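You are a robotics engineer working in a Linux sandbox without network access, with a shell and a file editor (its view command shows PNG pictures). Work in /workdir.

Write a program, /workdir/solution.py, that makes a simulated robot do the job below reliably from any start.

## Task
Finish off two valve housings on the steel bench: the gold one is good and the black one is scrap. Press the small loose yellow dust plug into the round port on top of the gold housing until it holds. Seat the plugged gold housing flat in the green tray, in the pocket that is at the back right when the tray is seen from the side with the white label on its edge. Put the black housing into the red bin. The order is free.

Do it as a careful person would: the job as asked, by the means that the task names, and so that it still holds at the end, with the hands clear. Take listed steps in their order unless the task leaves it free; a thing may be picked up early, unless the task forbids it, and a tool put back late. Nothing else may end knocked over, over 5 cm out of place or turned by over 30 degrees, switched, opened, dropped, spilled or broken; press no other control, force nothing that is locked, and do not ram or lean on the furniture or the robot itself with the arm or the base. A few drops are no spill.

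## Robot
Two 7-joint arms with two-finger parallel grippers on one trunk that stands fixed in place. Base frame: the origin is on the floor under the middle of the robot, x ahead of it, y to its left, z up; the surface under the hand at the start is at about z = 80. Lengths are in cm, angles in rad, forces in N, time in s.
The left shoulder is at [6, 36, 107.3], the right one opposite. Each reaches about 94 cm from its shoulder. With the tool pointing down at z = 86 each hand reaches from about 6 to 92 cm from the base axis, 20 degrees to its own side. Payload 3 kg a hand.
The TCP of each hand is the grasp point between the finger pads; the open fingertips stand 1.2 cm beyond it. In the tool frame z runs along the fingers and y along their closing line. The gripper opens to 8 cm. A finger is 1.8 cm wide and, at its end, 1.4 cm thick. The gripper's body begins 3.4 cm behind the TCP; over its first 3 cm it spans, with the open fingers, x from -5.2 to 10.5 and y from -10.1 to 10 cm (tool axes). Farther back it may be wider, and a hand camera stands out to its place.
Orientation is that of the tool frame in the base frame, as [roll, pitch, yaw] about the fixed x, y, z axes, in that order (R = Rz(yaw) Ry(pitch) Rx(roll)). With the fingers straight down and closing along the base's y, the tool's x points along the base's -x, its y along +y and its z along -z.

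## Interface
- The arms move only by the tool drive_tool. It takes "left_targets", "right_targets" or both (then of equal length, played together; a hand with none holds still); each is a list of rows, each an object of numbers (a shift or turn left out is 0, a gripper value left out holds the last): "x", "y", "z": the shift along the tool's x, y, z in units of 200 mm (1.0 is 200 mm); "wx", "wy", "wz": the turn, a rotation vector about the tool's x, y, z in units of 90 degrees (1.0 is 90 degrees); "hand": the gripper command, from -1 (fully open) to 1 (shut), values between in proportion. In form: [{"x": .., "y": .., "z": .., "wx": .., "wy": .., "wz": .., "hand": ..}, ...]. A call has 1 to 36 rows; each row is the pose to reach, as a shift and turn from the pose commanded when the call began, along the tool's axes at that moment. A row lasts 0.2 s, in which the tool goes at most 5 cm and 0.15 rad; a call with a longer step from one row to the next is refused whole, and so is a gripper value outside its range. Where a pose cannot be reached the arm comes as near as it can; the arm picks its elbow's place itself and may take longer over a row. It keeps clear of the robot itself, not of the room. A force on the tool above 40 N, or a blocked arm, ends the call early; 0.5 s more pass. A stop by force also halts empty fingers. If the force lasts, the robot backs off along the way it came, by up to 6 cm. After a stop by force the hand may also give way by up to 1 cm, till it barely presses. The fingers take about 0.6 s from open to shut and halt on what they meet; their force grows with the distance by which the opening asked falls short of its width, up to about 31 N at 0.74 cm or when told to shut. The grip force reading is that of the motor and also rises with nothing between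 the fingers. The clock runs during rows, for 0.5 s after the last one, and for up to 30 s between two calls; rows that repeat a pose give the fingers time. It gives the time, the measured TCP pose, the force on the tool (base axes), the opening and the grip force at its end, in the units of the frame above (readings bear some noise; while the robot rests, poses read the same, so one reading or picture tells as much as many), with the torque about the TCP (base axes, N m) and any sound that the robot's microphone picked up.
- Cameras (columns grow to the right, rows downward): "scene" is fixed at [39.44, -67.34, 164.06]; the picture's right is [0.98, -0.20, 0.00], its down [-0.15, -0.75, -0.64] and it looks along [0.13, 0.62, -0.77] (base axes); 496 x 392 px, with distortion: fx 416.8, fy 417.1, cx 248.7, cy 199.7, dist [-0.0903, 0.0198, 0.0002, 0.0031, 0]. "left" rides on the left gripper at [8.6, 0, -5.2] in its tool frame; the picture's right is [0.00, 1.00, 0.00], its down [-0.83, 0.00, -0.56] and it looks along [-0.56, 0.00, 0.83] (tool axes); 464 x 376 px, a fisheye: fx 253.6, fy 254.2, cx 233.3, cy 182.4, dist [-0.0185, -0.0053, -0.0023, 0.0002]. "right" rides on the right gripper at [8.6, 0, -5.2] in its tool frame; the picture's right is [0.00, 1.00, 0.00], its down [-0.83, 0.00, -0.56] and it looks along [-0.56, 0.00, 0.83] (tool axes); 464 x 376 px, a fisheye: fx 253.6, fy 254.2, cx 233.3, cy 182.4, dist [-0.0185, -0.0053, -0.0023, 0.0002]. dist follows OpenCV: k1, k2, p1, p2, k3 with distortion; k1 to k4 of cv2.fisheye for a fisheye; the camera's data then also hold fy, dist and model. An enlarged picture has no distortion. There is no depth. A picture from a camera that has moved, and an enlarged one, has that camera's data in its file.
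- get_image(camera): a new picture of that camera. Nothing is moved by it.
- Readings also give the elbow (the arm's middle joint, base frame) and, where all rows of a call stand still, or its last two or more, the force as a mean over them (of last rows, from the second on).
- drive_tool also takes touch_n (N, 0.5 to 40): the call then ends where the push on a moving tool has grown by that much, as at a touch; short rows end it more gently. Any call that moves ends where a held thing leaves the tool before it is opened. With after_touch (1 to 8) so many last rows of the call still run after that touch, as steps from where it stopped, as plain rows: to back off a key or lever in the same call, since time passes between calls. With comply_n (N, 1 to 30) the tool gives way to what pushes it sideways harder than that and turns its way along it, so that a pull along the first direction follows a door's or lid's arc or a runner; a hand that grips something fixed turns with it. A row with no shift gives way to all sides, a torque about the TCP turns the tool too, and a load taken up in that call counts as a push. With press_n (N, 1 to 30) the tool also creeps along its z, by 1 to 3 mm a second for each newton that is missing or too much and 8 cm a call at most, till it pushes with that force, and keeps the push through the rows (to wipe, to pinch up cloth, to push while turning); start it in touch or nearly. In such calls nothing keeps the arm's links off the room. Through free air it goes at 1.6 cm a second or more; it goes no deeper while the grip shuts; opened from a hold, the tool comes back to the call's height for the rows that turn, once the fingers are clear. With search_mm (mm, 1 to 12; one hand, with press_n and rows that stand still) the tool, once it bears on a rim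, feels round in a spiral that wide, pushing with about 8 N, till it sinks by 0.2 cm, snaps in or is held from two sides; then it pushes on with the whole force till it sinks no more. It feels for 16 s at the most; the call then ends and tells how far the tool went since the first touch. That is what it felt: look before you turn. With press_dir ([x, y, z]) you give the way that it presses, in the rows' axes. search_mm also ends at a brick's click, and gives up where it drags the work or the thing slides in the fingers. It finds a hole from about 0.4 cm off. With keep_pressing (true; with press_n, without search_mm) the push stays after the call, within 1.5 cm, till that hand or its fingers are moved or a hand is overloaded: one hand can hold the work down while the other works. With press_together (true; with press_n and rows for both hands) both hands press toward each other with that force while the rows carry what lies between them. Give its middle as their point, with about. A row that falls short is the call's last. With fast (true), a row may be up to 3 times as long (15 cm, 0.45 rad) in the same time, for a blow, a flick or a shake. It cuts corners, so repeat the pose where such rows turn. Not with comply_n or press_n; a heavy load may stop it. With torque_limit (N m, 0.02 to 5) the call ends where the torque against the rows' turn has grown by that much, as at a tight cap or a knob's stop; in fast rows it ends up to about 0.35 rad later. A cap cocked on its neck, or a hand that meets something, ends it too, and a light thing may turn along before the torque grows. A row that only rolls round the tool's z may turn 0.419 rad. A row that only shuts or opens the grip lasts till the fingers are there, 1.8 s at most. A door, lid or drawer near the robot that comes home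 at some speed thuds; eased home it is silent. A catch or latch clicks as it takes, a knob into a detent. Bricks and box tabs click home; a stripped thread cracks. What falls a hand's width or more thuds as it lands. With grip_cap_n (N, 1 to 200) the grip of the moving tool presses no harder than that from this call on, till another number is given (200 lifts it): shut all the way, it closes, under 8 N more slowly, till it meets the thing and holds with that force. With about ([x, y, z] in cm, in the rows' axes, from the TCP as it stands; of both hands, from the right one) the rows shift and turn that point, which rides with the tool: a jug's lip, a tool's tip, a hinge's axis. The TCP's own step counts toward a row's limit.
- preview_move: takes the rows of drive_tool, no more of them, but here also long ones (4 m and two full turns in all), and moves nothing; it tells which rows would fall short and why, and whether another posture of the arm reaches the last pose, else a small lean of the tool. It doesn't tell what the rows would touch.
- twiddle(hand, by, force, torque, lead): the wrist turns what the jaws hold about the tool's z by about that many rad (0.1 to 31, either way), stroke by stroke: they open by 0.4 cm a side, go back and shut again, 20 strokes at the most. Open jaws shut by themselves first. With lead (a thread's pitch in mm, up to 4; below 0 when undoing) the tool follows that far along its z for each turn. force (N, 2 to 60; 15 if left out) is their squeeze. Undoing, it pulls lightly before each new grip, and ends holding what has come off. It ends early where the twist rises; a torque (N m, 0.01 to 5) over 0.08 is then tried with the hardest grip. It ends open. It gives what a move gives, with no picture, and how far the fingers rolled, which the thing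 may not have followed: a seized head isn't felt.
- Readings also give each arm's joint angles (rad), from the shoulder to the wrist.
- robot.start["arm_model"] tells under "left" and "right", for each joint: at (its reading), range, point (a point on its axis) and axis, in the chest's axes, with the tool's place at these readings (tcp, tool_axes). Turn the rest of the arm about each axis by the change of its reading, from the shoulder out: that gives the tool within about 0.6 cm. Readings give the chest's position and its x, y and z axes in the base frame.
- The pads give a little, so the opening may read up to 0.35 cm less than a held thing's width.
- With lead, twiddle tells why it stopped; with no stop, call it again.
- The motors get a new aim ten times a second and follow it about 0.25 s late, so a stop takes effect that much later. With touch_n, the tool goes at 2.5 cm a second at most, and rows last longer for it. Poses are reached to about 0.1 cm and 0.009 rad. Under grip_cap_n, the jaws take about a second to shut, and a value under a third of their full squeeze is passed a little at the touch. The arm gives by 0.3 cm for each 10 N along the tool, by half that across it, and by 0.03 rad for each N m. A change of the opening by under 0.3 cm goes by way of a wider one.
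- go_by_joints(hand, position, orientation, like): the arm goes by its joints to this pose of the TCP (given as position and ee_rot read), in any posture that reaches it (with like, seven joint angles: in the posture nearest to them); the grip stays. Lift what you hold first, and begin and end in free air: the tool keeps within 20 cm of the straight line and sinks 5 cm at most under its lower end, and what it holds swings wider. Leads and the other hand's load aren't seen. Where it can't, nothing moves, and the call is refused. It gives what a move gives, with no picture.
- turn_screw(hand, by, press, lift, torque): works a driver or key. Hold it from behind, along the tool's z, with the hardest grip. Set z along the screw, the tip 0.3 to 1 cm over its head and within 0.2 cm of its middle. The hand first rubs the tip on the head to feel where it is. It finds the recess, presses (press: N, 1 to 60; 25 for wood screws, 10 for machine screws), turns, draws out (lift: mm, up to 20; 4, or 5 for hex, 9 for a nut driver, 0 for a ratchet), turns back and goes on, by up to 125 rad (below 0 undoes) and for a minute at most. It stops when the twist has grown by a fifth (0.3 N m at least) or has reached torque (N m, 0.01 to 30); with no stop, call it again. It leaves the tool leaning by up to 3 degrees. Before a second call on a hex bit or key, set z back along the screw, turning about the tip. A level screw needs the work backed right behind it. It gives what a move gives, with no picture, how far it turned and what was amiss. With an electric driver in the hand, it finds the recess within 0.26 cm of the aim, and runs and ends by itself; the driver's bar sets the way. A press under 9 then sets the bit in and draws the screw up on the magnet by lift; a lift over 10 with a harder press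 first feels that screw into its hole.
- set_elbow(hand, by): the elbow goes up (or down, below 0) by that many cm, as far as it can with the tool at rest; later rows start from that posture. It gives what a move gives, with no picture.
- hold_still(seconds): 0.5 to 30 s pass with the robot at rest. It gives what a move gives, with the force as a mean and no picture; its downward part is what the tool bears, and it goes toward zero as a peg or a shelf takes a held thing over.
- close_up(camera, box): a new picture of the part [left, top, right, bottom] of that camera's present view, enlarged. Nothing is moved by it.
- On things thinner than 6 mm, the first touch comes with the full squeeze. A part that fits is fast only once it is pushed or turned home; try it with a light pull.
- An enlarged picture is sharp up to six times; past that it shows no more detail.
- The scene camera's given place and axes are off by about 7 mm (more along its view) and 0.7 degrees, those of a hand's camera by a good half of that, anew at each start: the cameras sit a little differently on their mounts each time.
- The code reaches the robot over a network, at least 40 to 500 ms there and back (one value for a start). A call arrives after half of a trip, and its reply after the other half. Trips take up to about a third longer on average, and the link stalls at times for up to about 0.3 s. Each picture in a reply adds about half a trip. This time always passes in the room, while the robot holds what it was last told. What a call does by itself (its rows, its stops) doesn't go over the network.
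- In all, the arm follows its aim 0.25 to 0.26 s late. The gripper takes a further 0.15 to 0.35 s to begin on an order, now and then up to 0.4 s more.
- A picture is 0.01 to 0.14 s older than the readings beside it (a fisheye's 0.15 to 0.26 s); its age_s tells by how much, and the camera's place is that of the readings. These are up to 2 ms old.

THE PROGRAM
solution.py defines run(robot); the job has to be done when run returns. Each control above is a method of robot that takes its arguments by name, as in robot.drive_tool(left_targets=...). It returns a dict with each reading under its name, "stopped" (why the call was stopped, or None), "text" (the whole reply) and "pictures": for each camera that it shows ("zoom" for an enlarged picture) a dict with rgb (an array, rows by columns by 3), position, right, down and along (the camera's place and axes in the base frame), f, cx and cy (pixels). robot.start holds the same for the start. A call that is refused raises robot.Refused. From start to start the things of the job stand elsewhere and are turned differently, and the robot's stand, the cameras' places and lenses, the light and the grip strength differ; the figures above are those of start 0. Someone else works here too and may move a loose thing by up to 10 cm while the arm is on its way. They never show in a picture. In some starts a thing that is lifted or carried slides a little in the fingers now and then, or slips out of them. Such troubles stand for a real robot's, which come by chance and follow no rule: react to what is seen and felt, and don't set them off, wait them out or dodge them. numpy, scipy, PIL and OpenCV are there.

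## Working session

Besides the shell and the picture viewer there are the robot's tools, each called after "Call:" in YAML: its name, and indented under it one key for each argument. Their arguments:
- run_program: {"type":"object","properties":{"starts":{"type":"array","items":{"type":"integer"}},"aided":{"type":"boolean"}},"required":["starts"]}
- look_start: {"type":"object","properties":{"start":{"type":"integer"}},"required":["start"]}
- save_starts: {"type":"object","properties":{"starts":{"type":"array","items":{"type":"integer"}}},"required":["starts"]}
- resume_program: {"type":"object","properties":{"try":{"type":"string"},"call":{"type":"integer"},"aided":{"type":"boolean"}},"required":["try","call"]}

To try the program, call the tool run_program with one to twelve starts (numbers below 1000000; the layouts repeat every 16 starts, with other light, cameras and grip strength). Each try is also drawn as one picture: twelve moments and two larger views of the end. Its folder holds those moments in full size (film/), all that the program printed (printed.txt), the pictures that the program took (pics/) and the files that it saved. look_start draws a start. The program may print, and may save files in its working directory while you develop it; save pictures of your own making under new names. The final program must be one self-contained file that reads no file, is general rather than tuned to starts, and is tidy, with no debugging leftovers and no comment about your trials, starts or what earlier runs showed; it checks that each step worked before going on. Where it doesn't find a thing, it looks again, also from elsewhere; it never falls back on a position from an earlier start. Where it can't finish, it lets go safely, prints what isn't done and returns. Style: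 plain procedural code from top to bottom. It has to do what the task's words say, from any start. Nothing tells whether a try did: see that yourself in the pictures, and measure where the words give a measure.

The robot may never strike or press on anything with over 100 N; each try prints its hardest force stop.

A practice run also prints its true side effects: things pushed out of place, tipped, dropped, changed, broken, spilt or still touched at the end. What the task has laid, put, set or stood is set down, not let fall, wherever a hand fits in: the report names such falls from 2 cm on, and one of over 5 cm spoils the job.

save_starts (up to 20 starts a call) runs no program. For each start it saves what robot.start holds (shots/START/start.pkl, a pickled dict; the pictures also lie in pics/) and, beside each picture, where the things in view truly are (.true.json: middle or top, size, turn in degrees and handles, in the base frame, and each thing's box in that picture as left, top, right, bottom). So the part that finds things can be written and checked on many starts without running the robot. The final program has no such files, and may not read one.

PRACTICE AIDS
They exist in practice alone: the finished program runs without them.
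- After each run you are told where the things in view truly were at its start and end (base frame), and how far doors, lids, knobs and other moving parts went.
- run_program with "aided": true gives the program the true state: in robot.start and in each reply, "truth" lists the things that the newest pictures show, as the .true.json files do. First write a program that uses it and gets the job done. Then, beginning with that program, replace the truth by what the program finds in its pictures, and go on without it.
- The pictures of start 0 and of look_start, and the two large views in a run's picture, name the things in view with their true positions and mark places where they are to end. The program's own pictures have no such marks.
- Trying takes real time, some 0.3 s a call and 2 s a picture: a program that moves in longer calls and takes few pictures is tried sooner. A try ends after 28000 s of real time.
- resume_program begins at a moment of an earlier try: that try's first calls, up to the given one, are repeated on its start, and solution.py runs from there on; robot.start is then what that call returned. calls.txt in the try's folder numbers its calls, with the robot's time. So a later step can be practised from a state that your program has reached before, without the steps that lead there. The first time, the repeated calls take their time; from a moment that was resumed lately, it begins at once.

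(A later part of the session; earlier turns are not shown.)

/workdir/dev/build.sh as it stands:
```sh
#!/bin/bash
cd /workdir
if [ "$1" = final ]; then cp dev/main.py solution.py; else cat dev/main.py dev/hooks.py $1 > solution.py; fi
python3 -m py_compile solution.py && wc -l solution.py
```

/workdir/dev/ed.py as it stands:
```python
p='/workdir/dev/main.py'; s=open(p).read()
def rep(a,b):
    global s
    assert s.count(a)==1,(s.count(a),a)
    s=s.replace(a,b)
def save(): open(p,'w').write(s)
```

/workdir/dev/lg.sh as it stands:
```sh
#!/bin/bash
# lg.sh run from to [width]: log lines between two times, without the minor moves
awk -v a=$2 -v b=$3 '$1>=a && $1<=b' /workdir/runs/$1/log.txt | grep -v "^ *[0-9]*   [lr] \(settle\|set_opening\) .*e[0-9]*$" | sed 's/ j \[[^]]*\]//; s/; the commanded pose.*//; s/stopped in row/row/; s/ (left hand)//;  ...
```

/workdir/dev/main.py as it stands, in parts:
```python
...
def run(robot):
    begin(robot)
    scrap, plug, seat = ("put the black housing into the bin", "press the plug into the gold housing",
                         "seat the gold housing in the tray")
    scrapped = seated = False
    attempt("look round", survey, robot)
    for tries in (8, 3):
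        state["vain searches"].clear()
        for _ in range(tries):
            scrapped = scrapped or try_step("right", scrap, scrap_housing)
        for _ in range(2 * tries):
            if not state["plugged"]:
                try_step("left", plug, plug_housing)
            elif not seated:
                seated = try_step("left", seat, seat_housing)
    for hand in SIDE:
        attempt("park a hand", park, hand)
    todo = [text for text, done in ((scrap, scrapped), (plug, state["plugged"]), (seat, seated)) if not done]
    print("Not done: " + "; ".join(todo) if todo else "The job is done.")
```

Call:
run_program:
  starts: [77,78,79,80,81,82]
  aided: true

```text
start 77: the program ran to its end; ended at 881 s after 466 calls; force stops 0; side effects: none; picture: runs/033_start77/film.png
truly, at the start (base frame, cm): valve housing middle [69.9, 1.4, 81.1], turned 72.0 degrees; green tray fourth pocket top [84.6, 5.2, 80.8], turned -92.0 degrees; valve housing middle [63.4, -6.8, 81.1], turned 71.0 degrees; reject bin top [54.6, -25.7, 80.4], turned -174.0 degrees; dust plug middle [59.0, 18.0, 81.0], turned -90.0 degrees; reject bin middle [54.6, -25.7, 86.2], turned -174.0 degrees; valve housing middle [77.5, 27.2, 81.9], turned -89.0 degrees; valve housing middle [77.3, 36.6, 81.9], turned -89.0 degrees; dust plug middle [84.8, 15.9, 83.5], turned -92.0 degrees; part tray middle [81.0, 32.0, 80.8], turned -89.0 degrees; valve housing middle [84.7, 27.4, 81.9], turned -89.0 degrees; cell lamp switch middle [79.5, 48.2, 86.7], turned to 90.0 degrees (shut 0.0, open 90.0); code reader middle [82.4, -19.9, 88.3], turned -160.0 degrees; valve housing middle [85.0, 14.6, 81.9], turned -92.0 degrees; part tray middle [81.2, 10.0, 80.8], turned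 -92.0 degrees
truly, at the end (base frame, cm): valve housing middle [84.6, 5.2, 81.9], turned 88.0 degrees; green tray fourth pocket top [84.6, 5.2, 80.8], turned -92.0 degrees; valve housing middle [53.7, -23.5, 81.5], turned -11.0 degrees; reject bin top [54.6, -25.7, 80.4], turned -174.0 degrees; reject bin middle [54.6, -25.7, 86.2], turned -174.0 degrees
truly, parts that move: cell lamp switch turns from 0 (shut) to 90 (open) degrees: 90 at the start, 90 to 90 on the way, 90 at the end; gauge plunger slides from 0 (shut) to 29 (open) mm: -0 at the start, -0 to -0 on the way, -0 at the end; test button slides from 0 (shut) to 4 (open) mm: -0 at the start, -0 to -0 on the way, -0 at the end; tools drawer slides from 0 (shut) to 400 (open) mm: 0 at the start, 0 to 0 on the way, 0 at the end; spares drawer slides from 0 (shut) to 400 (open) mm: 0 at the start, 0 to 0 on the way, 0 at the end; start button slides from 0 (shut) to 4 (open) mm: -0 at the start, -0 to -0 on the way, -0 at the end; reset button slides from 0 (shut) to 4 (open) mm: -0 at the start, -0 to -0 on the way, -0 at the end; parts scale tare button slides from 0 (shut) to 2 (open) mm: -0 at the start, -0 to -0 on the way, -0 at the end
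43s Could not put the black housing into the bin this time: the black housing is no longer where it was seen
158s Could not press the plug into the gold housing this time: the plug slipped out of the fingers
345s Could not press the plug into the gold housing this time: the plug slipped out of the fingers
408s Could not press the plug into the gold housing this time: the plug slipped out of the fingers
475s Could not press the plug into the gold housing this time: the plug slipped out of the fingers
808s Could not seat the gold housing in the tray this time: the gold housing slipped out of the fingers
881s The job is done.

start 78: the program ran to its end; ended at 662 s after 290 calls; force stops 0; side effects: none; picture: runs/033_start78/film.png
truly, at the start (base frame, cm): valve housing middle [50.8, 4.3, 81.1], turned 19.0 degrees; green tray fourth pocket top [79.6, 10.2, 80.8], turned -92.0 degrees; valve housing middle [60.0, -2.7, 81.1], turned -159.0 degrees; reject bin top [52.4, -26.2, 80.4], turned -119.0 degrees; reject bin middle [52.4, -26.2, 86.2], turned -119.0 degrees; code reader middle [77.4, -14.9, 88.3], turned -160.0 degrees; dust plug middle [54.0, 23.0, 81.0], turned -90.0 degrees; valve housing middle [72.5, 32.2, 81.9], turned -89.0 degrees; dust plug middle [79.8, 20.9, 83.5], turned -92.0 degrees; route card middle [74.0, -32.0, 80.1], turned -87.0 degrees; part tray middle [76.2, 15.0, 80.8], turned -92.0 degrees; valve housing middle [80.0, 19.6, 81.9], turned -92.0 degrees; valve housing middle [79.7, 32.4, 81.9], turned -89.0 degrees; valve housing middle [72.3, 41.6, 81.9], turned -89.0 degrees; part tray middle [76.0, 37.0, 80.8], turned -89.0 degrees; rubber stamp middle [85.0, -29.0, 83.9], turned -86.0 degrees
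truly, at the end (base frame, cm): valve housing middle [79.6, 10.2, 81.9], turned -92.0 degrees; green tray fourth pocket top [79.7, 10.2, 80.8], turned -92.0 degrees; valve housing middle [49.9, -25.9, 81.5], turned -119.0 degrees; reject bin top [52.4, -26.2, 80.4], turned -119.0 degrees; reject bin middle [52.4, -26.2, 86.2], turned -119.0 degrees; cell lamp switch middle [74.5, 53.2, 86.7], turned to 90.0 degrees (shut 0.0, open 90.0); valve housing middle [72.3, 41.6, 81.9], turned -89.0 degrees; valve housing middle [72.5, 32.2, 81.9], turned -89.0 degrees; start button middle [74.5, 58.2, 86.2], slid to -0.0 (shut 0.0, open 0.4)
truly, parts that move: cell lamp switch turns from 0 (shut) to 90 (open) degrees: 90 at the start, 90 to 90 on the way, 90 at the end; gauge plunger slides from 0 (shut) to 29 (open) mm: -0 at the start, -0 to -0 on the way, -0 at the end; test button slides from 0 (shut) to 4 (open) mm: -0 at the start, -0 to -0 on the way, -0 at the end; tools drawer slides from 0 (shut) to 400 (open) mm: 0 at the start, 0 to 0 on the way, 0 at the end; spares drawer slides from 0 (shut) to 400 (open) mm: 0 at the start, 0 to 0 on the way, 0 at the end; start button slides from 0 (shut) to 4 (open) mm: -0 at the start, -0 to -0 on the way, -0 at the end; reset button slides from 0 (shut) to 4 (open) mm: -0 at the start, -0 to -0 on the way, -0 at the end; tester clamp turns from 0 (shut) to 100 (open) degrees: 100 at the start, 100 to 100 on the way, 100 at the end
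197s Could not seat the gold housing in the tray this time: the gold housing slipped out of the fingers
242s Could not seat the gold housing in the tray this time: the gold housing slipped out of the fingers
309s Could not seat the gold housing in the tray this time: the gold housing slipped out of the fingers
387s Could not seat the gold housing in the tray this time: the gold housing slipped out of the fingers
459s Could not seat the gold housing in the tray this time: the gold housing slipped out of the fingers
572s Could not seat the gold housing in the tray this time: the gold housing slipped out of the fingers
662s The job is done.

start 79: the program ran to its end; ended at 239 s after 147 calls; force stops 0; side effects: none; picture: runs/033_start79/film.png
truly, at the start (base frame, cm): valve housing middle [47.0, 1.1, 81.1], turned 14.0 degrees; green tray fourth pocket top [74.6, 5.2, 80.8], turned -92.0 degrees; valve housing middle [39.8, -9.2, 81.1], turned 109.0 degrees; reject bin top [48.3, -22.0, 80.4], turned 90.0 degrees; code reader middle [72.4, -19.9, 88.3], turned -160.0 degrees; reject bin middle [48.3, -22.0, 86.2], turned 90.0 degrees; route card middle [69.0, -37.0, 80.1], turned -87.0 degrees; dust plug middle [74.8, 15.9, 83.5], turned -92.0 degrees; rubber stamp middle [80.0, -34.0, 83.9], turned -86.0 degrees; valve housing middle [67.5, 27.2, 81.9], turned -89.0 degrees; dust plug middle [49.0, 18.0, 81.0], turned -90.0 degrees; sponge middle [71.0, -9.0, 81.6]; valve housing middle [75.0, 14.6, 81.9], turned -92.0 degrees; part tray middle [71.2, 10.0, 80.8], turned -92.0 degrees; valve housing middle [74.7, 27.4, 81.9], turned -89.0 degrees; gauge plunger middle [96.5, -10.0, 98.0], slid to -0.0 (shut 0.0, open 2.9)
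truly, at the end (base frame, cm): valve housing middle [74.7, 5.0, 81.9], turned -92.0 degrees; green tray fourth pocket top [74.6, 5.2, 80.8], turned -92.0 degrees; valve housing middle [50.2, -25.4, 81.5], turned 90.0 degrees; reject bin top [48.3, -22.0, 80.4], turned 90.0 degrees; cell lamp switch middle [69.5, 48.2, 86.7], turned to 90.0 degrees (shut 0.0, open 90.0); reject bin middle [48.3, -22.0, 86.2], turned 90.0 degrees; start button middle [69.5, 53.2, 86.2], slid to -0.0 (shut 0.0, open 0.4); valve housing middle [67.3, 36.6, 81.9], turned -89.0 degrees; reset button middle [69.5, 57.8, 86.2], slid to -0.0 (shut 0.0, open 0.4); valve housing middle [67.5, 27.2, 81.9], turned -89.0 degrees; route card middle [69.0, -37.0, 80.1], turned -87.0 degrees; ink pad middle [73.0, -52.0, 80.8], turned -93.0 degrees; part tray middle [71.0, 32.0, 80.8], turned -89.0 degrees; shuttle switch middle [69.5, 63.2, 86.7], turned to 0.0 degrees (shut 0.0, open 90.0); code reader middle [72.4, -19.9, 88.3], turned -160.0 degrees
truly, parts that move: gauge plunger slides from 0 (shut) to 29 (open) mm: -0 at the start, -0 to -0 on the way, -0 at the end; cell lamp switch turns from 0 (shut) to 90 (open) degrees: 90 at the start, 90 to 90 on the way, 90 at the end; start button slides from 0 (shut) to 4 (open) mm: -0 at the start, -0 to -0 on the way, -0 at the end; reset button slides from 0 (shut) to 4 (open) mm: -0 at the start, -0 to -0 on the way, -0 at the end; shuttle switch turns from 0 (shut) to 90 (open) degrees: 0 at the start, 0 to 0 on the way, 0 at the end; test button slides from 0 (shut) to 4 (open) mm: -0 at the start, -0 to -0 on the way, -0 at the end; tester clamp turns from 0 (shut) to 100 (open) degrees: 100 at the start, 100 to 100 on the way, 100 at the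 end
239s The job is done.

start 80: the program ran to its end; ended at 213 s after 131 calls; force stops 0; side effects: none; picture: runs/033_start80/film.png
truly, at the start (base frame, cm): valve housing middle [64.8, 8.2, 81.1], turned -96.0 degrees; green tray fourth pocket top [79.6, 5.2, 80.8], turned -92.0 degrees; valve housing middle [62.6, -5.6, 81.1], turned 95.0 degrees; reject bin top [56.1, -29.0, 80.4], turned -45.0 degrees; reject bin middle [56.1, -29.0, 86.2], turned -45.0 degrees; code reader middle [77.4, -19.9, 88.3], turned -160.0 degrees; valve housing middle [72.5, 27.2, 81.9], turned -88.0 degrees; dust plug middle [79.8, 15.9, 83.5], turned -92.0 degrees; dust plug middle [54.0, 18.0, 81.0], turned -90.0 degrees; valve housing middle [79.7, 27.4, 81.9], turned -88.0 degrees; valve housing middle [72.3, 36.6, 81.9], turned -88.0 degrees; valve housing middle [80.0, 14.6, 81.9], turned -92.0 degrees; part tray middle [76.0, 32.0, 80.8], turned -88.0 degrees; part tray middle [76.2, 10.0, 80.8], turned -92.0 degrees; route card middle [74.0, -37.0, 80.1], turned -87.0 degrees; cell lamp switch middle [74.5, 48.2, 86.7], turned to 90.0 degrees (shut 0.0, open 90.0)
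truly, at the end (base frame, cm): valve housing middle [79.6, 5.2, 81.9], turned -92.0 degrees; green tray fourth pocket top [79.6, 5.2, 80.8], turned -92.0 degrees; valve housing middle [57.0, -33.2, 81.5], turned 135.0 degrees; reject bin top [56.1, -29.0, 80.4], turned -45.0 degrees; reject bin middle [56.1, -29.0, 86.2], turned -45.0 degrees; cell lamp switch middle [74.5, 48.2, 86.7], turned to 90.0 degrees (shut 0.0, open 90.0); valve housing middle [72.3, 36.6, 81.9], turned -88.0 degrees; start button middle [74.5, 53.2, 86.2], slid to -0.0 (shut 0.0, open 0.4); reset button middle [74.5, 57.8, 86.2], slid to -0.0 (shut 0.0, open 0.4)
truly, parts that move: cell lamp switch turns from 0 (shut) to 90 (open) degrees: 90 at the start, 90 to 90 on the way, 90 at the end; start button slides from 0 (shut) to 4 (open) mm: -0 at the start, -0 to -0 on the way, -0 at the end; reset button slides from 0 (shut) to 4 (open) mm: -0 at the start, -0 to -0 on the way, -0 at the end; gauge plunger slides from 0 (shut) to 29 (open) mm: -0 at the start, -0 to -0 on the way, -0 at the end; test button slides from 0 (shut) to 4 (open) mm: -0 at the start, -0 to -0 on the way, -0 at the end; tools drawer slides from 0 (shut) to 400 (open) mm: 0 at the start, 0 to 0 on the way, 0 at the end; ultrasonic bath timer knob turns from 0 (shut) to 270 (open) degrees: 0 at the start, 0 to 0 on the way, 0 at the end; spares drawer slides from 0 (shut) to 400 (open) mm: 0 at the start, 0 to 0 on the way, 0 at the end
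213s The job is done.

start 81: the program ran to its end; ended at 242 s after 142 calls; force stops 0; side effects: none; picture: runs/033_start81/film.png
truly, at the start (base frame, cm): valve housing middle [63.3, 7.6, 81.1], turned 12.0 degrees; green tray fourth pocket top [79.6, 5.2, 80.8], turned -92.0 degrees; valve housing middle [52.0, 0.1, 81.1], turned 1.0 degrees; reject bin top [51.4, -34.2, 80.4], turned -160.0 degrees; dust plug middle [54.0, 18.0, 81.0], turned -90.0 degrees; valve housing middle [72.5, 27.2, 81.9], turned -89.0 degrees; valve housing middle [72.3, 36.6, 81.9], turned -89.0 degrees; code reader middle [77.4, -19.9, 88.3], turned -160.0 degrees; dust plug middle [79.8, 15.9, 83.5], turned -92.0 degrees; reject bin middle [51.4, -34.2, 86.2], turned -160.0 degrees; part tray middle [76.0, 32.0, 80.8], turned -89.0 degrees; valve housing middle [79.7, 27.4, 81.9], turned -89.0 degrees; cell lamp switch middle [74.5, 48.2, 86.7], turned to 90.0 degrees (shut 0.0, open 90.0); valve housing middle [80.0, 14.6, 81.9], turned -92.0 degrees; part tray middle [76.2, 10.0, 80.8], turned -92.0 degrees
truly, at the end (base frame, cm): valve housing middle [79.7, 5.0, 81.9], turned -90.0 degrees; green tray fourth pocket top [79.6, 5.2, 80.8], turned -92.0 degrees; valve housing middle [49.6, -32.3, 81.5], turned 20.0 degrees; reject bin top [51.4, -34.2, 80.4], turned -160.0 degrees; reject bin middle [51.4, -34.2, 86.2], turned -160.0 degrees; cell lamp switch middle [74.5, 48.2, 86.7], turned to 90.0 degrees (shut 0.0, open 90.0); valve housing middle [72.3, 36.6, 81.9], turned -89.0 degrees; start button middle [74.5, 53.2, 86.2], slid to -0.0 (shut 0.0, open 0.4); reset button middle [74.5, 57.8, 86.2], slid to -0.0 (shut 0.0, open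 0.4); valve housing middle [72.5, 27.2, 81.9], turned -89.0 degrees
truly, parts that move: cell lamp switch turns from 0 (shut) to 90 (open) degrees: 90 at the start, 90 to 90 on the way, 90 at the end; start button slides from 0 (shut) to 4 (open) mm: -0 at the start, -0 to -0 on the way, -0 at the end; tools drawer slides from 0 (shut) to 400 (open) mm: 0 at the start, 0 to 0 on the way, 0 at the end; spares drawer slides from 0 (shut) to 400 (open) mm: 0 at the start, 0 to 0 on the way, 0 at the end; test button slides from 0 (shut) to 4 (open) mm: -0 at the start, -0 to -0 on the way, -0 at the end; reset button slides from 0 (shut) to 4 (open) mm: -0 at the start, -0 to -0 on the way, -0 at the end; gauge plunger slides from 0 (shut) to 29 (open) mm: -0 at the start, -0 to -0 on the way, -0 at the end; tester clamp turns from 0 (shut) to 100 (open) degrees: 100 at the start, 100 to 100 on the way, 100 at the end
44s Could not put the black housing into the bin this time: the black housing is no longer where it was seen
242s The job is done.

start 82: the program ran to its end; ended at 215 s after 130 calls; force stops 0; side effects: none; picture: runs/033_start82/film.png
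truly, at the start (base frame, cm): valve housing middle [51.1, -5.3, 81.1], turned -134.0 degrees; green tray fourth pocket top [79.6, 0.2, 80.8], turned -92.0 degrees; valve housing middle [58.2, -14.6, 81.1], turned -62.0 degrees; reject bin top [54.9, -44.3, 80.4], turned -18.0 degrees; reject bin middle [54.9, -44.3, 86.2], turned -18.0 degrees; dust plug middle [54.0, 13.0, 81.0], turned -90.0 degrees; code reader middle [77.4, -24.9, 88.3], turned -160.0 degrees; route card middle [74.0, -42.0, 80.1], turned -87.0 degrees; valve housing middle [72.5, 22.2, 81.9], turned -88.0 degrees; valve housing middle [72.3, 31.6, 81.9], turned -88.0 degrees; dust plug middle [79.8, 10.9, 83.5], turned -92.0 degrees
truly, at the end (base frame, cm): valve housing middle [79.6, 0.1, 81.9], turned 88.0 degrees; green tray fourth pocket top [79.6, 0.2, 80.8], turned -92.0 degrees; valve housing middle [53.1, -46.4, 81.5], turned -17.0 degrees; reject bin top [54.9, -44.3, 80.4], turned -18.0 degrees; reject bin middle [54.9, -44.3, 86.2], turned -18.0 degrees; cell lamp switch middle [74.5, 43.2, 86.7], turned to 90.0 degrees (shut 0.0, open 90.0); start button middle [74.5, 48.2, 86.2], slid to -0.0 (shut 0.0, open 0.4); reset button middle [74.5, 52.8, 86.2], slid to -0.0 (shut 0.0, open 0.4); valve housing middle [72.3, 31.6, 81.9], turned -88.0 degrees; shuttle switch middle [74.5, 58.2, 86.7], turned to 0.0 degrees (shut 0.0, open 90.0)
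truly, parts that move: cell lamp switch turns from 0 (shut) to 90 (open) degrees: 90 at the start, 90 to 90 on the way, 90 at the end; start button slides from 0 (shut) to 4 (open) mm: -0 at the start, -0 to -0 on the way, -0 at the end; reset button slides from 0 (shut) to 4 (open) mm: -0 at the start, -0 to -0 on the way, -0 at the end; shuttle switch turns from 0 (shut) to 90 (open) degrees: 0 at the start, 0 to 0 on the way, 0 at the end; gauge plunger slides from 0 (shut) to 29 (open) mm: -0 at the start, -0 to -0 on the way, -0 at the end; test button slides from 0 (shut) to 4 (open) mm: -0 at the start, -0 to -0 on the way, -0 at the end; tools drawer slides from 0 (shut) to 400 (open) mm: 0 at the start, 0 to 0 on the way, 0 at the end; spares drawer slides from 0 (shut) to 400 (open) mm: 0 at the start, 0 to 0 on the way, 0 at the end
215s The job is done.
```

```bash
cd /workdir; dev/lg.sh 033_start78 180 662 175 | grep -E "squeeze|PRINT|left the|heard|measure gold|rise|measure_load" | cut -c1-200 | head -50
```

```text
  191   l squeeze 4 [51 4.2 82.4 -161 -7.2 0.1] w 2.79 e4
  192   l rise 4 [50.9 4.2 85 -161 -7.2 0.1] w 2.79 e3
  197 PRINT Could not seat the gold housing in the tray this time: the gold housing slipped out of the fingers
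  200   l rise 4 [79.6 10.3 90.3 -92.1 -7.1 0.2] w 1.59 e0
  217 #37 measure gold [77.76 9.67 82.71][87 0 0] S1.00 err[0 0 0] T(87.0,0)  
  241   l squeeze 4 [77.9 11.6 84 -93.7 -7 0] w 2.76 e5
  242   l rise 4 [77.9 11.6 86.6 -93.7 -7 0] w 0.0 e5
  242 PRINT Could not seat the gold housing in the tray this time: the gold housing slipped out of the fingers
  245   l rise 4 [77.9 11.5 91.7 -93.7 -7 0] w 1.58 e4
  264 #43 measure gold [79.58 10.13 82.29][78 0 90] S0.98 err[0 -0.1 0] T(78.0,86)  
  307   l squeeze 4 [79.6 10.2 83.8 -191.6 -0.1 0] w 5.96 e6
  309   l rise 4 [79.5 10.2 86.4 -191.6 -0.1 0] w 0.02 e6 !! row 4: the held thing left the tool
  309 PRINT Could not seat the gold housing in the tray this time: the gold housing slipped out of the fingers
  312   l rise 4 [79.4 10.2 91.3 -191.6 -0.1 0] w 1.59 e6
  332 #48 measure gold [79.74 9.9 82.25][86 0 90] S0.98 err[-0.1 -0.1 0] T(86.0,86)  
  375   l squeeze 4 [79.7 10 83.8 -184.3 -0.1 -0.1] w 5.95 e5
  377   l rise 4 [79.7 10.1 86.4 -184.2 -0.1 -0.1] w 5.95 F [0 0 -2] e6
  387   l travel 21 [57.2 12.4 85.1 8.8 55.6 0.3] w 0.0 e1 !! row 21: the held thing left the tool
  387 PRINT Could not seat the gold housing in the tray this time: the gold housing slipped out of the fingers
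  390   l rise 4 [57.3 12.3 90.1 8.7 55.6 0.4] w 1.6 e1
  402 #53 measure gold [63.46 11.14 81.47][-88 0 -90] S1.00 err[0 -0.1 0.1] T(-88.0,90)  
  450   l squeeze 4 [64.1 11.1 83.2 -177.7 -28.3 0.1] w 5.98 e7
  452   l rise 4 [64.1 11.1 85.8 -177.7 -28.3 0.1] w 5.98 e7
  459   l travel 5 [55.3 10.6 84.9 -111.1 48.8 0.4] w 0.0 e1 !! row 5: the held thing left the tool
  459 PRINT Could not seat the gold housing in the tray this time: the gold housing slipped out of the fingers
  462   l rise 4 [55.2 10.8 89.9 -111.1 48.8 0.4] w 1.59 e1
  478 #58 measure gold [54.23 8.84 81.45][-32 0 90] S1.00 err[0 -0.1 0] T(-32.0,90)  
  525   l squeeze 4 [53.7 8 82.7 -122.5 49.1 0.4] w 5.96 e3
  526   l rise 4 [53.8 8 85.2 -122.6 49.1 0.4] w 5.96 e3
  538   l rise 4 [56.3 13.2 87.4 -110.9 -34.8 -0.1] w 7.56 e12
  553 #63 measure gold [55.8 11.94 81.1][-21 0 0] S1.00 err[0 -0.1 0] T(-21.0,0)  
  571   l squeeze 4 [55.8 12 82.3 -21 -6.8 0.1] w 2.77 e2
  572   l rise 4 [55.6 12.1 84.9 -21 -6.8 0.1] w 0.0 e2
  572 PRINT Could not seat the gold housing in the tray this time: the gold housing slipped out of the fingers
  576   l rise 4 [55.5 12.1 89.9 -21 -6.8 0.1] w 1.62 e1
  587 #68 measure gold [55.49 12.12 81.08][-25 0 0] S1.00 err[0 -0.1 0] T(-25.0,0)  
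  605   l squeeze 4 [53.9 12.9 82.2 -24.7 -0.2 0.1] w 2.75 e2
  607   l rise 4 [53.9 12.9 84.8 -24.7 -0.1 0.1] w 2.75 F [-1 0 -2] e1
  611 #72 measure_load gold [79.46 10.33 84.22][-94 -9 1] S0.77 err[-0.1 0 0.5] T(-91.0,4)  inhand [-1.73 -0.1 0.83][-177 8 -179]
  618 #74 measure_load gold [79.72 10.03 83.35][-90 12 -1] S1.00 err[0 -0.2 0] T(-89.0,12)  inhand [-1.89 0.01 1.31][-180 -4 180]
  627   l rise 4 [79.7 11.8 88.1 -91.8 -3.9 0] w 4.38 e3
  643 #77 measure gold [79.62 10.06 81.92][-92 0 0] S1.00 err[0 -0.1 0] T(-92.0,0)  
  662 PRINT The job is done.
```

View /workdir/runs/033_start78/film.png

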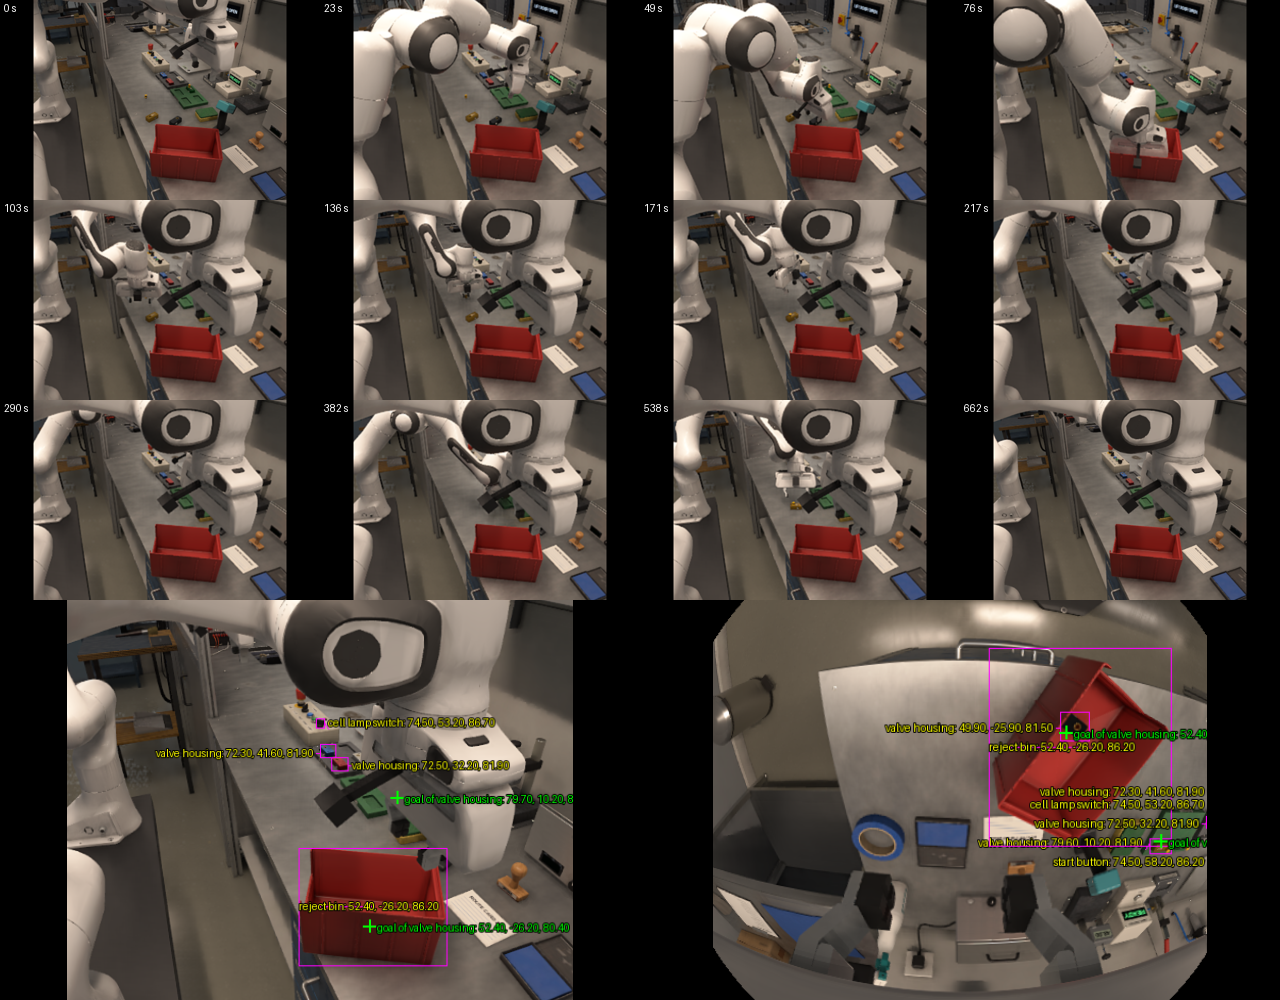

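```bash
cd /workdir; dev/lg.sh 033_start77 130 881 175 | grep -E "squeeze|PRINT|left the|heard|measure plug|measure_load" | cut -c1-170 | head -50
```

```text
  136 #28 measure plug [59.06 17.89 81.06][3 0 0] S0.97 err[0.1 -0.1 0.1] T(-90.0,0)  
  152   l squeeze 4 [59.1 17.8 82.2 -94.3 -0.2 -0.2] w 1.31 e3
  154 #31 measure_load plug [59.1 17.76 83.59][3 2 1] S1.00 err[0.1 -0.1 0] T(-90.0,3)  inhand [-0.05 0.02 1.15][83 -2 -179]
  158   l travel 14 [69.6 -0.1 86 -25.4 -0.9 -2.1] w 0.0 e0 !! row 14: the held thing left the tool
  158 PRINT Could not press the plug into the gold housing this time: the plug slipped out of the fingers
  191 #36 measure plug [67.95 5.09 81.03][0 0 -180] S1.00 err[0.1 -0.1 0] T(179.0,180)  
  213   l squeeze 4 [69.9 1.2 82.3 -198.1 -0.2 -0.3] w 5.97 e9
  242 #43 measure plug [67.99 5.1 80.97][-1 0 -180] S1.00 err[0.1 -0.1 0] T(179.0,180)  
  286   l squeeze 4 [67.4 5 82.5 18.1 -28.1 0.4] w 1.42 e5
  317 #50 measure plug [62.45 -0.89 80.71][43 86 180] S0.97 err[0 -0.1 0] T(138.0,93)  
  340   l squeeze 4 [61.6 -1.7 81.7 43 -31.7 0.4] w 1.29 e4
  341 #53 measure_load plug [62.66 -1.01 83.37][-170 90 -28] S1.00 err[-0.1 -0.2 0] T(127.0,91)  inhand [-0.53 -0.17 1.39][1 -58 -175]
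  345   l travel 20 [62.2 2.7 85.8 0.3 -2.7 -2.6] w 0.02 e2 !! row 15: the held thing left the tool
  345 PRINT Could not press the plug into the gold housing this time: the plug slipped out of the fingers
  382 #58 measure plug [55.87 0.44 80.68][8 86 180] S1.00 err[0.1 -0.1 0] T(112.0,93)  
  404   l squeeze 4 [54.7 0.4 81.7 7.4 -32.1 0.1] w 1.31 e11
  405 #61 measure_load plug [55.88 0.51 83.29][8 87 -179] S1.00 err[0.1 0 0] T(113.0,92)  inhand [-0.46 -0.05 1.46][0 -61 180]
  408   l travel 20 [56.9 3.6 84.6 20.3 -10.6 0.2] w 0.09 e2 !! row 7: the held thing left the tool
  408 PRINT Could not press the plug into the gold housing this time: the plug slipped out of the fingers
  446 #66 measure plug [55.64 1.4 80.68][26 86 -180] S0.99 err[0 -0.1 0] T(123.0,93)  
  468   l squeeze 4 [54.6 0.9 81.7 26.1 -32 0.4] w 1.29 e7
  469 #69 measure_load plug [55.78 1.37 83.35][-151 89 4] S1.00 err[0 0 0] T(115.0,90)  inhand [-0.52 -0.09 1.49][0 -57 -179]
  475   l travel 20 [58.7 6.5 85.2 -55.8 12.9 -0.6] w 0.53 e4 !! row 20: the held thing left the tool
  475 PRINT Could not press the plug into the gold housing this time: the plug slipped out of the fingers
  512 #74 measure plug [56.02 6.64 80.64][116 86 -180] S0.98 err[0.1 -0.2 -0.1] T(30.0,93)  
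  533   l squeeze 4 [62.5 13.7 82.2 -56.9 0.1 -0.2] w 2.79 e3
  562 #81 measure plug [56.01 6.65 80.71][115 86 180] S1.00 err[0.1 -0.1 0] T(30.0,93)  
  589   l squeeze 4 [56.1 6.7 81.4 -64.9 4.1 -0.1] w 1.44 e2
  619 #88 measure plug [59.6 7.46 80.73][-179 86 180] S1.00 err[0.1 -0.1 0] T(96.0,93)  
  636   l squeeze 4 [65.5 5.8 82.2 17.8 -0.2 -0.4] w 5.92 e2
  663 #95 measure plug [59.62 7.45 80.73][-179 86 180] S1.00 err[0.1 -0.2 0] T(96.0,93)  
  699   l squeeze 4 [59.6 7.4 81.5 -178.7 -4.1 -0.2] w 1.45 e5
  731 #102 measure plug [60.86 7.46 80.7][-116 86 -180] S0.99 err[0.1 0 0] T(-27.0,93)  
  754   l squeeze 4 [61.3 8.4 81.7 -115.1 -31.9 -0.1] w 1.3 e12
  755 #105 measure_load plug [60.91 7.37 83.28][-115 86 -180] S1.00 err[0 -0.1 0] T(-26.0,93)  inhand [-0.47 0.12 1.41][0 -62 -179]
  766   l push_home 6 [65.7 3.8 83.6 -141 62.4 -0.9] w 1.2 F [0 -1 2] e1 !! the left tool went since the first touch: [0.04, -0.05, -0.06] !! heard: snap !! row 6: it san
  804   l squeeze 4 [66.9 5.8 82.5 -31.7 -21.2 0] w 5.95 e0
  808   l travel 11 [79.2 5.2 85.1 -10.8 -20.7 0] w 0.03 e3 !! row 8: the held thing left the tool
  808 PRINT Could not seat the gold housing in the tray this time: the gold housing slipped out of the fingers
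  839   l squeeze 4 [69.2 6.3 82.5 -21.3 -21.1 -0.1] w 5.95 e1
  843 #120 measure_load gold [84.73 5.04 83.74][88 0 3] S0.99 err[0 -0.1 -0.2] T(88.0,0)  inhand [0.17 -0.06 1.57][90 0 -156]
  881 PRINT The job is done.
```

```bash
cd /workdir/dev; cat > /tmp/e4.py <<'EOF'
from ed import *
rep('''    for tries in (8, 3):''','''    for tries in (14, 5):''')
save()
EOF
PYTHONPATH=. python3 /tmp/e4.py; ./build.sh final; cp main.py main_v5.py; tail -45 ../solution.py
```

```text
1573 solution.py
        print(f"Could not {text} this time: {trouble}")
        return None


def let_go(hand):
    """After a failure: sets a held thing back where it came from, or else straight down, and lifts the hand."""
    held = state["held"][hand]
    if held:
        attempt("set the load back", set_down, hand, held["origin"])
    if state["held"][hand]:
        attempt("lower the load", feel, hand, lifted(tool(hand), state["bench"] - tool(hand)[2, 3]))
    if state["held"][hand] or width(hand) < 0.5 or tool(hand)[2, 3] < state["bench"] + 6:
        attempt("lift the hand", release, hand)


def try_step(hand, text, step):
    """Tries a step with the other hand out of the way; tells whether it reported success."""
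    if state["vain searches"][hand] >= 3:
        return False
    attempt("park the other hand", park, OTHER[hand])
    done = attempt(text, step)
    if done is None:
        let_go(hand)
    return bool(done)


def run(robot):
    begin(robot)
    scrap, plug, seat = ("put the black housing into the bin", "press the plug into the gold housing",
                         "seat the gold housing in the tray")
    scrapped = seated = False
    attempt("look round", survey, robot)
    for tries in (14, 5):
        state["vain searches"].clear()
        for _ in range(tries):
            scrapped = scrapped or try_step("right", scrap, scrap_housing)
        for _ in range(2 * tries):
            if not state["plugged"]:
                try_step("left", plug, plug_housing)
            elif not seated:
                seated = try_step("left", seat, seat_housing)
    for hand in SIDE:
        attempt("park a hand", park, hand)
    todo = [text for text, done in ((scrap, scrapped), (plug, state["plugged"]), (seat, seated)) if not done]
    print("Not done: " + "; ".join(todo) if todo else "The job is done.")
```

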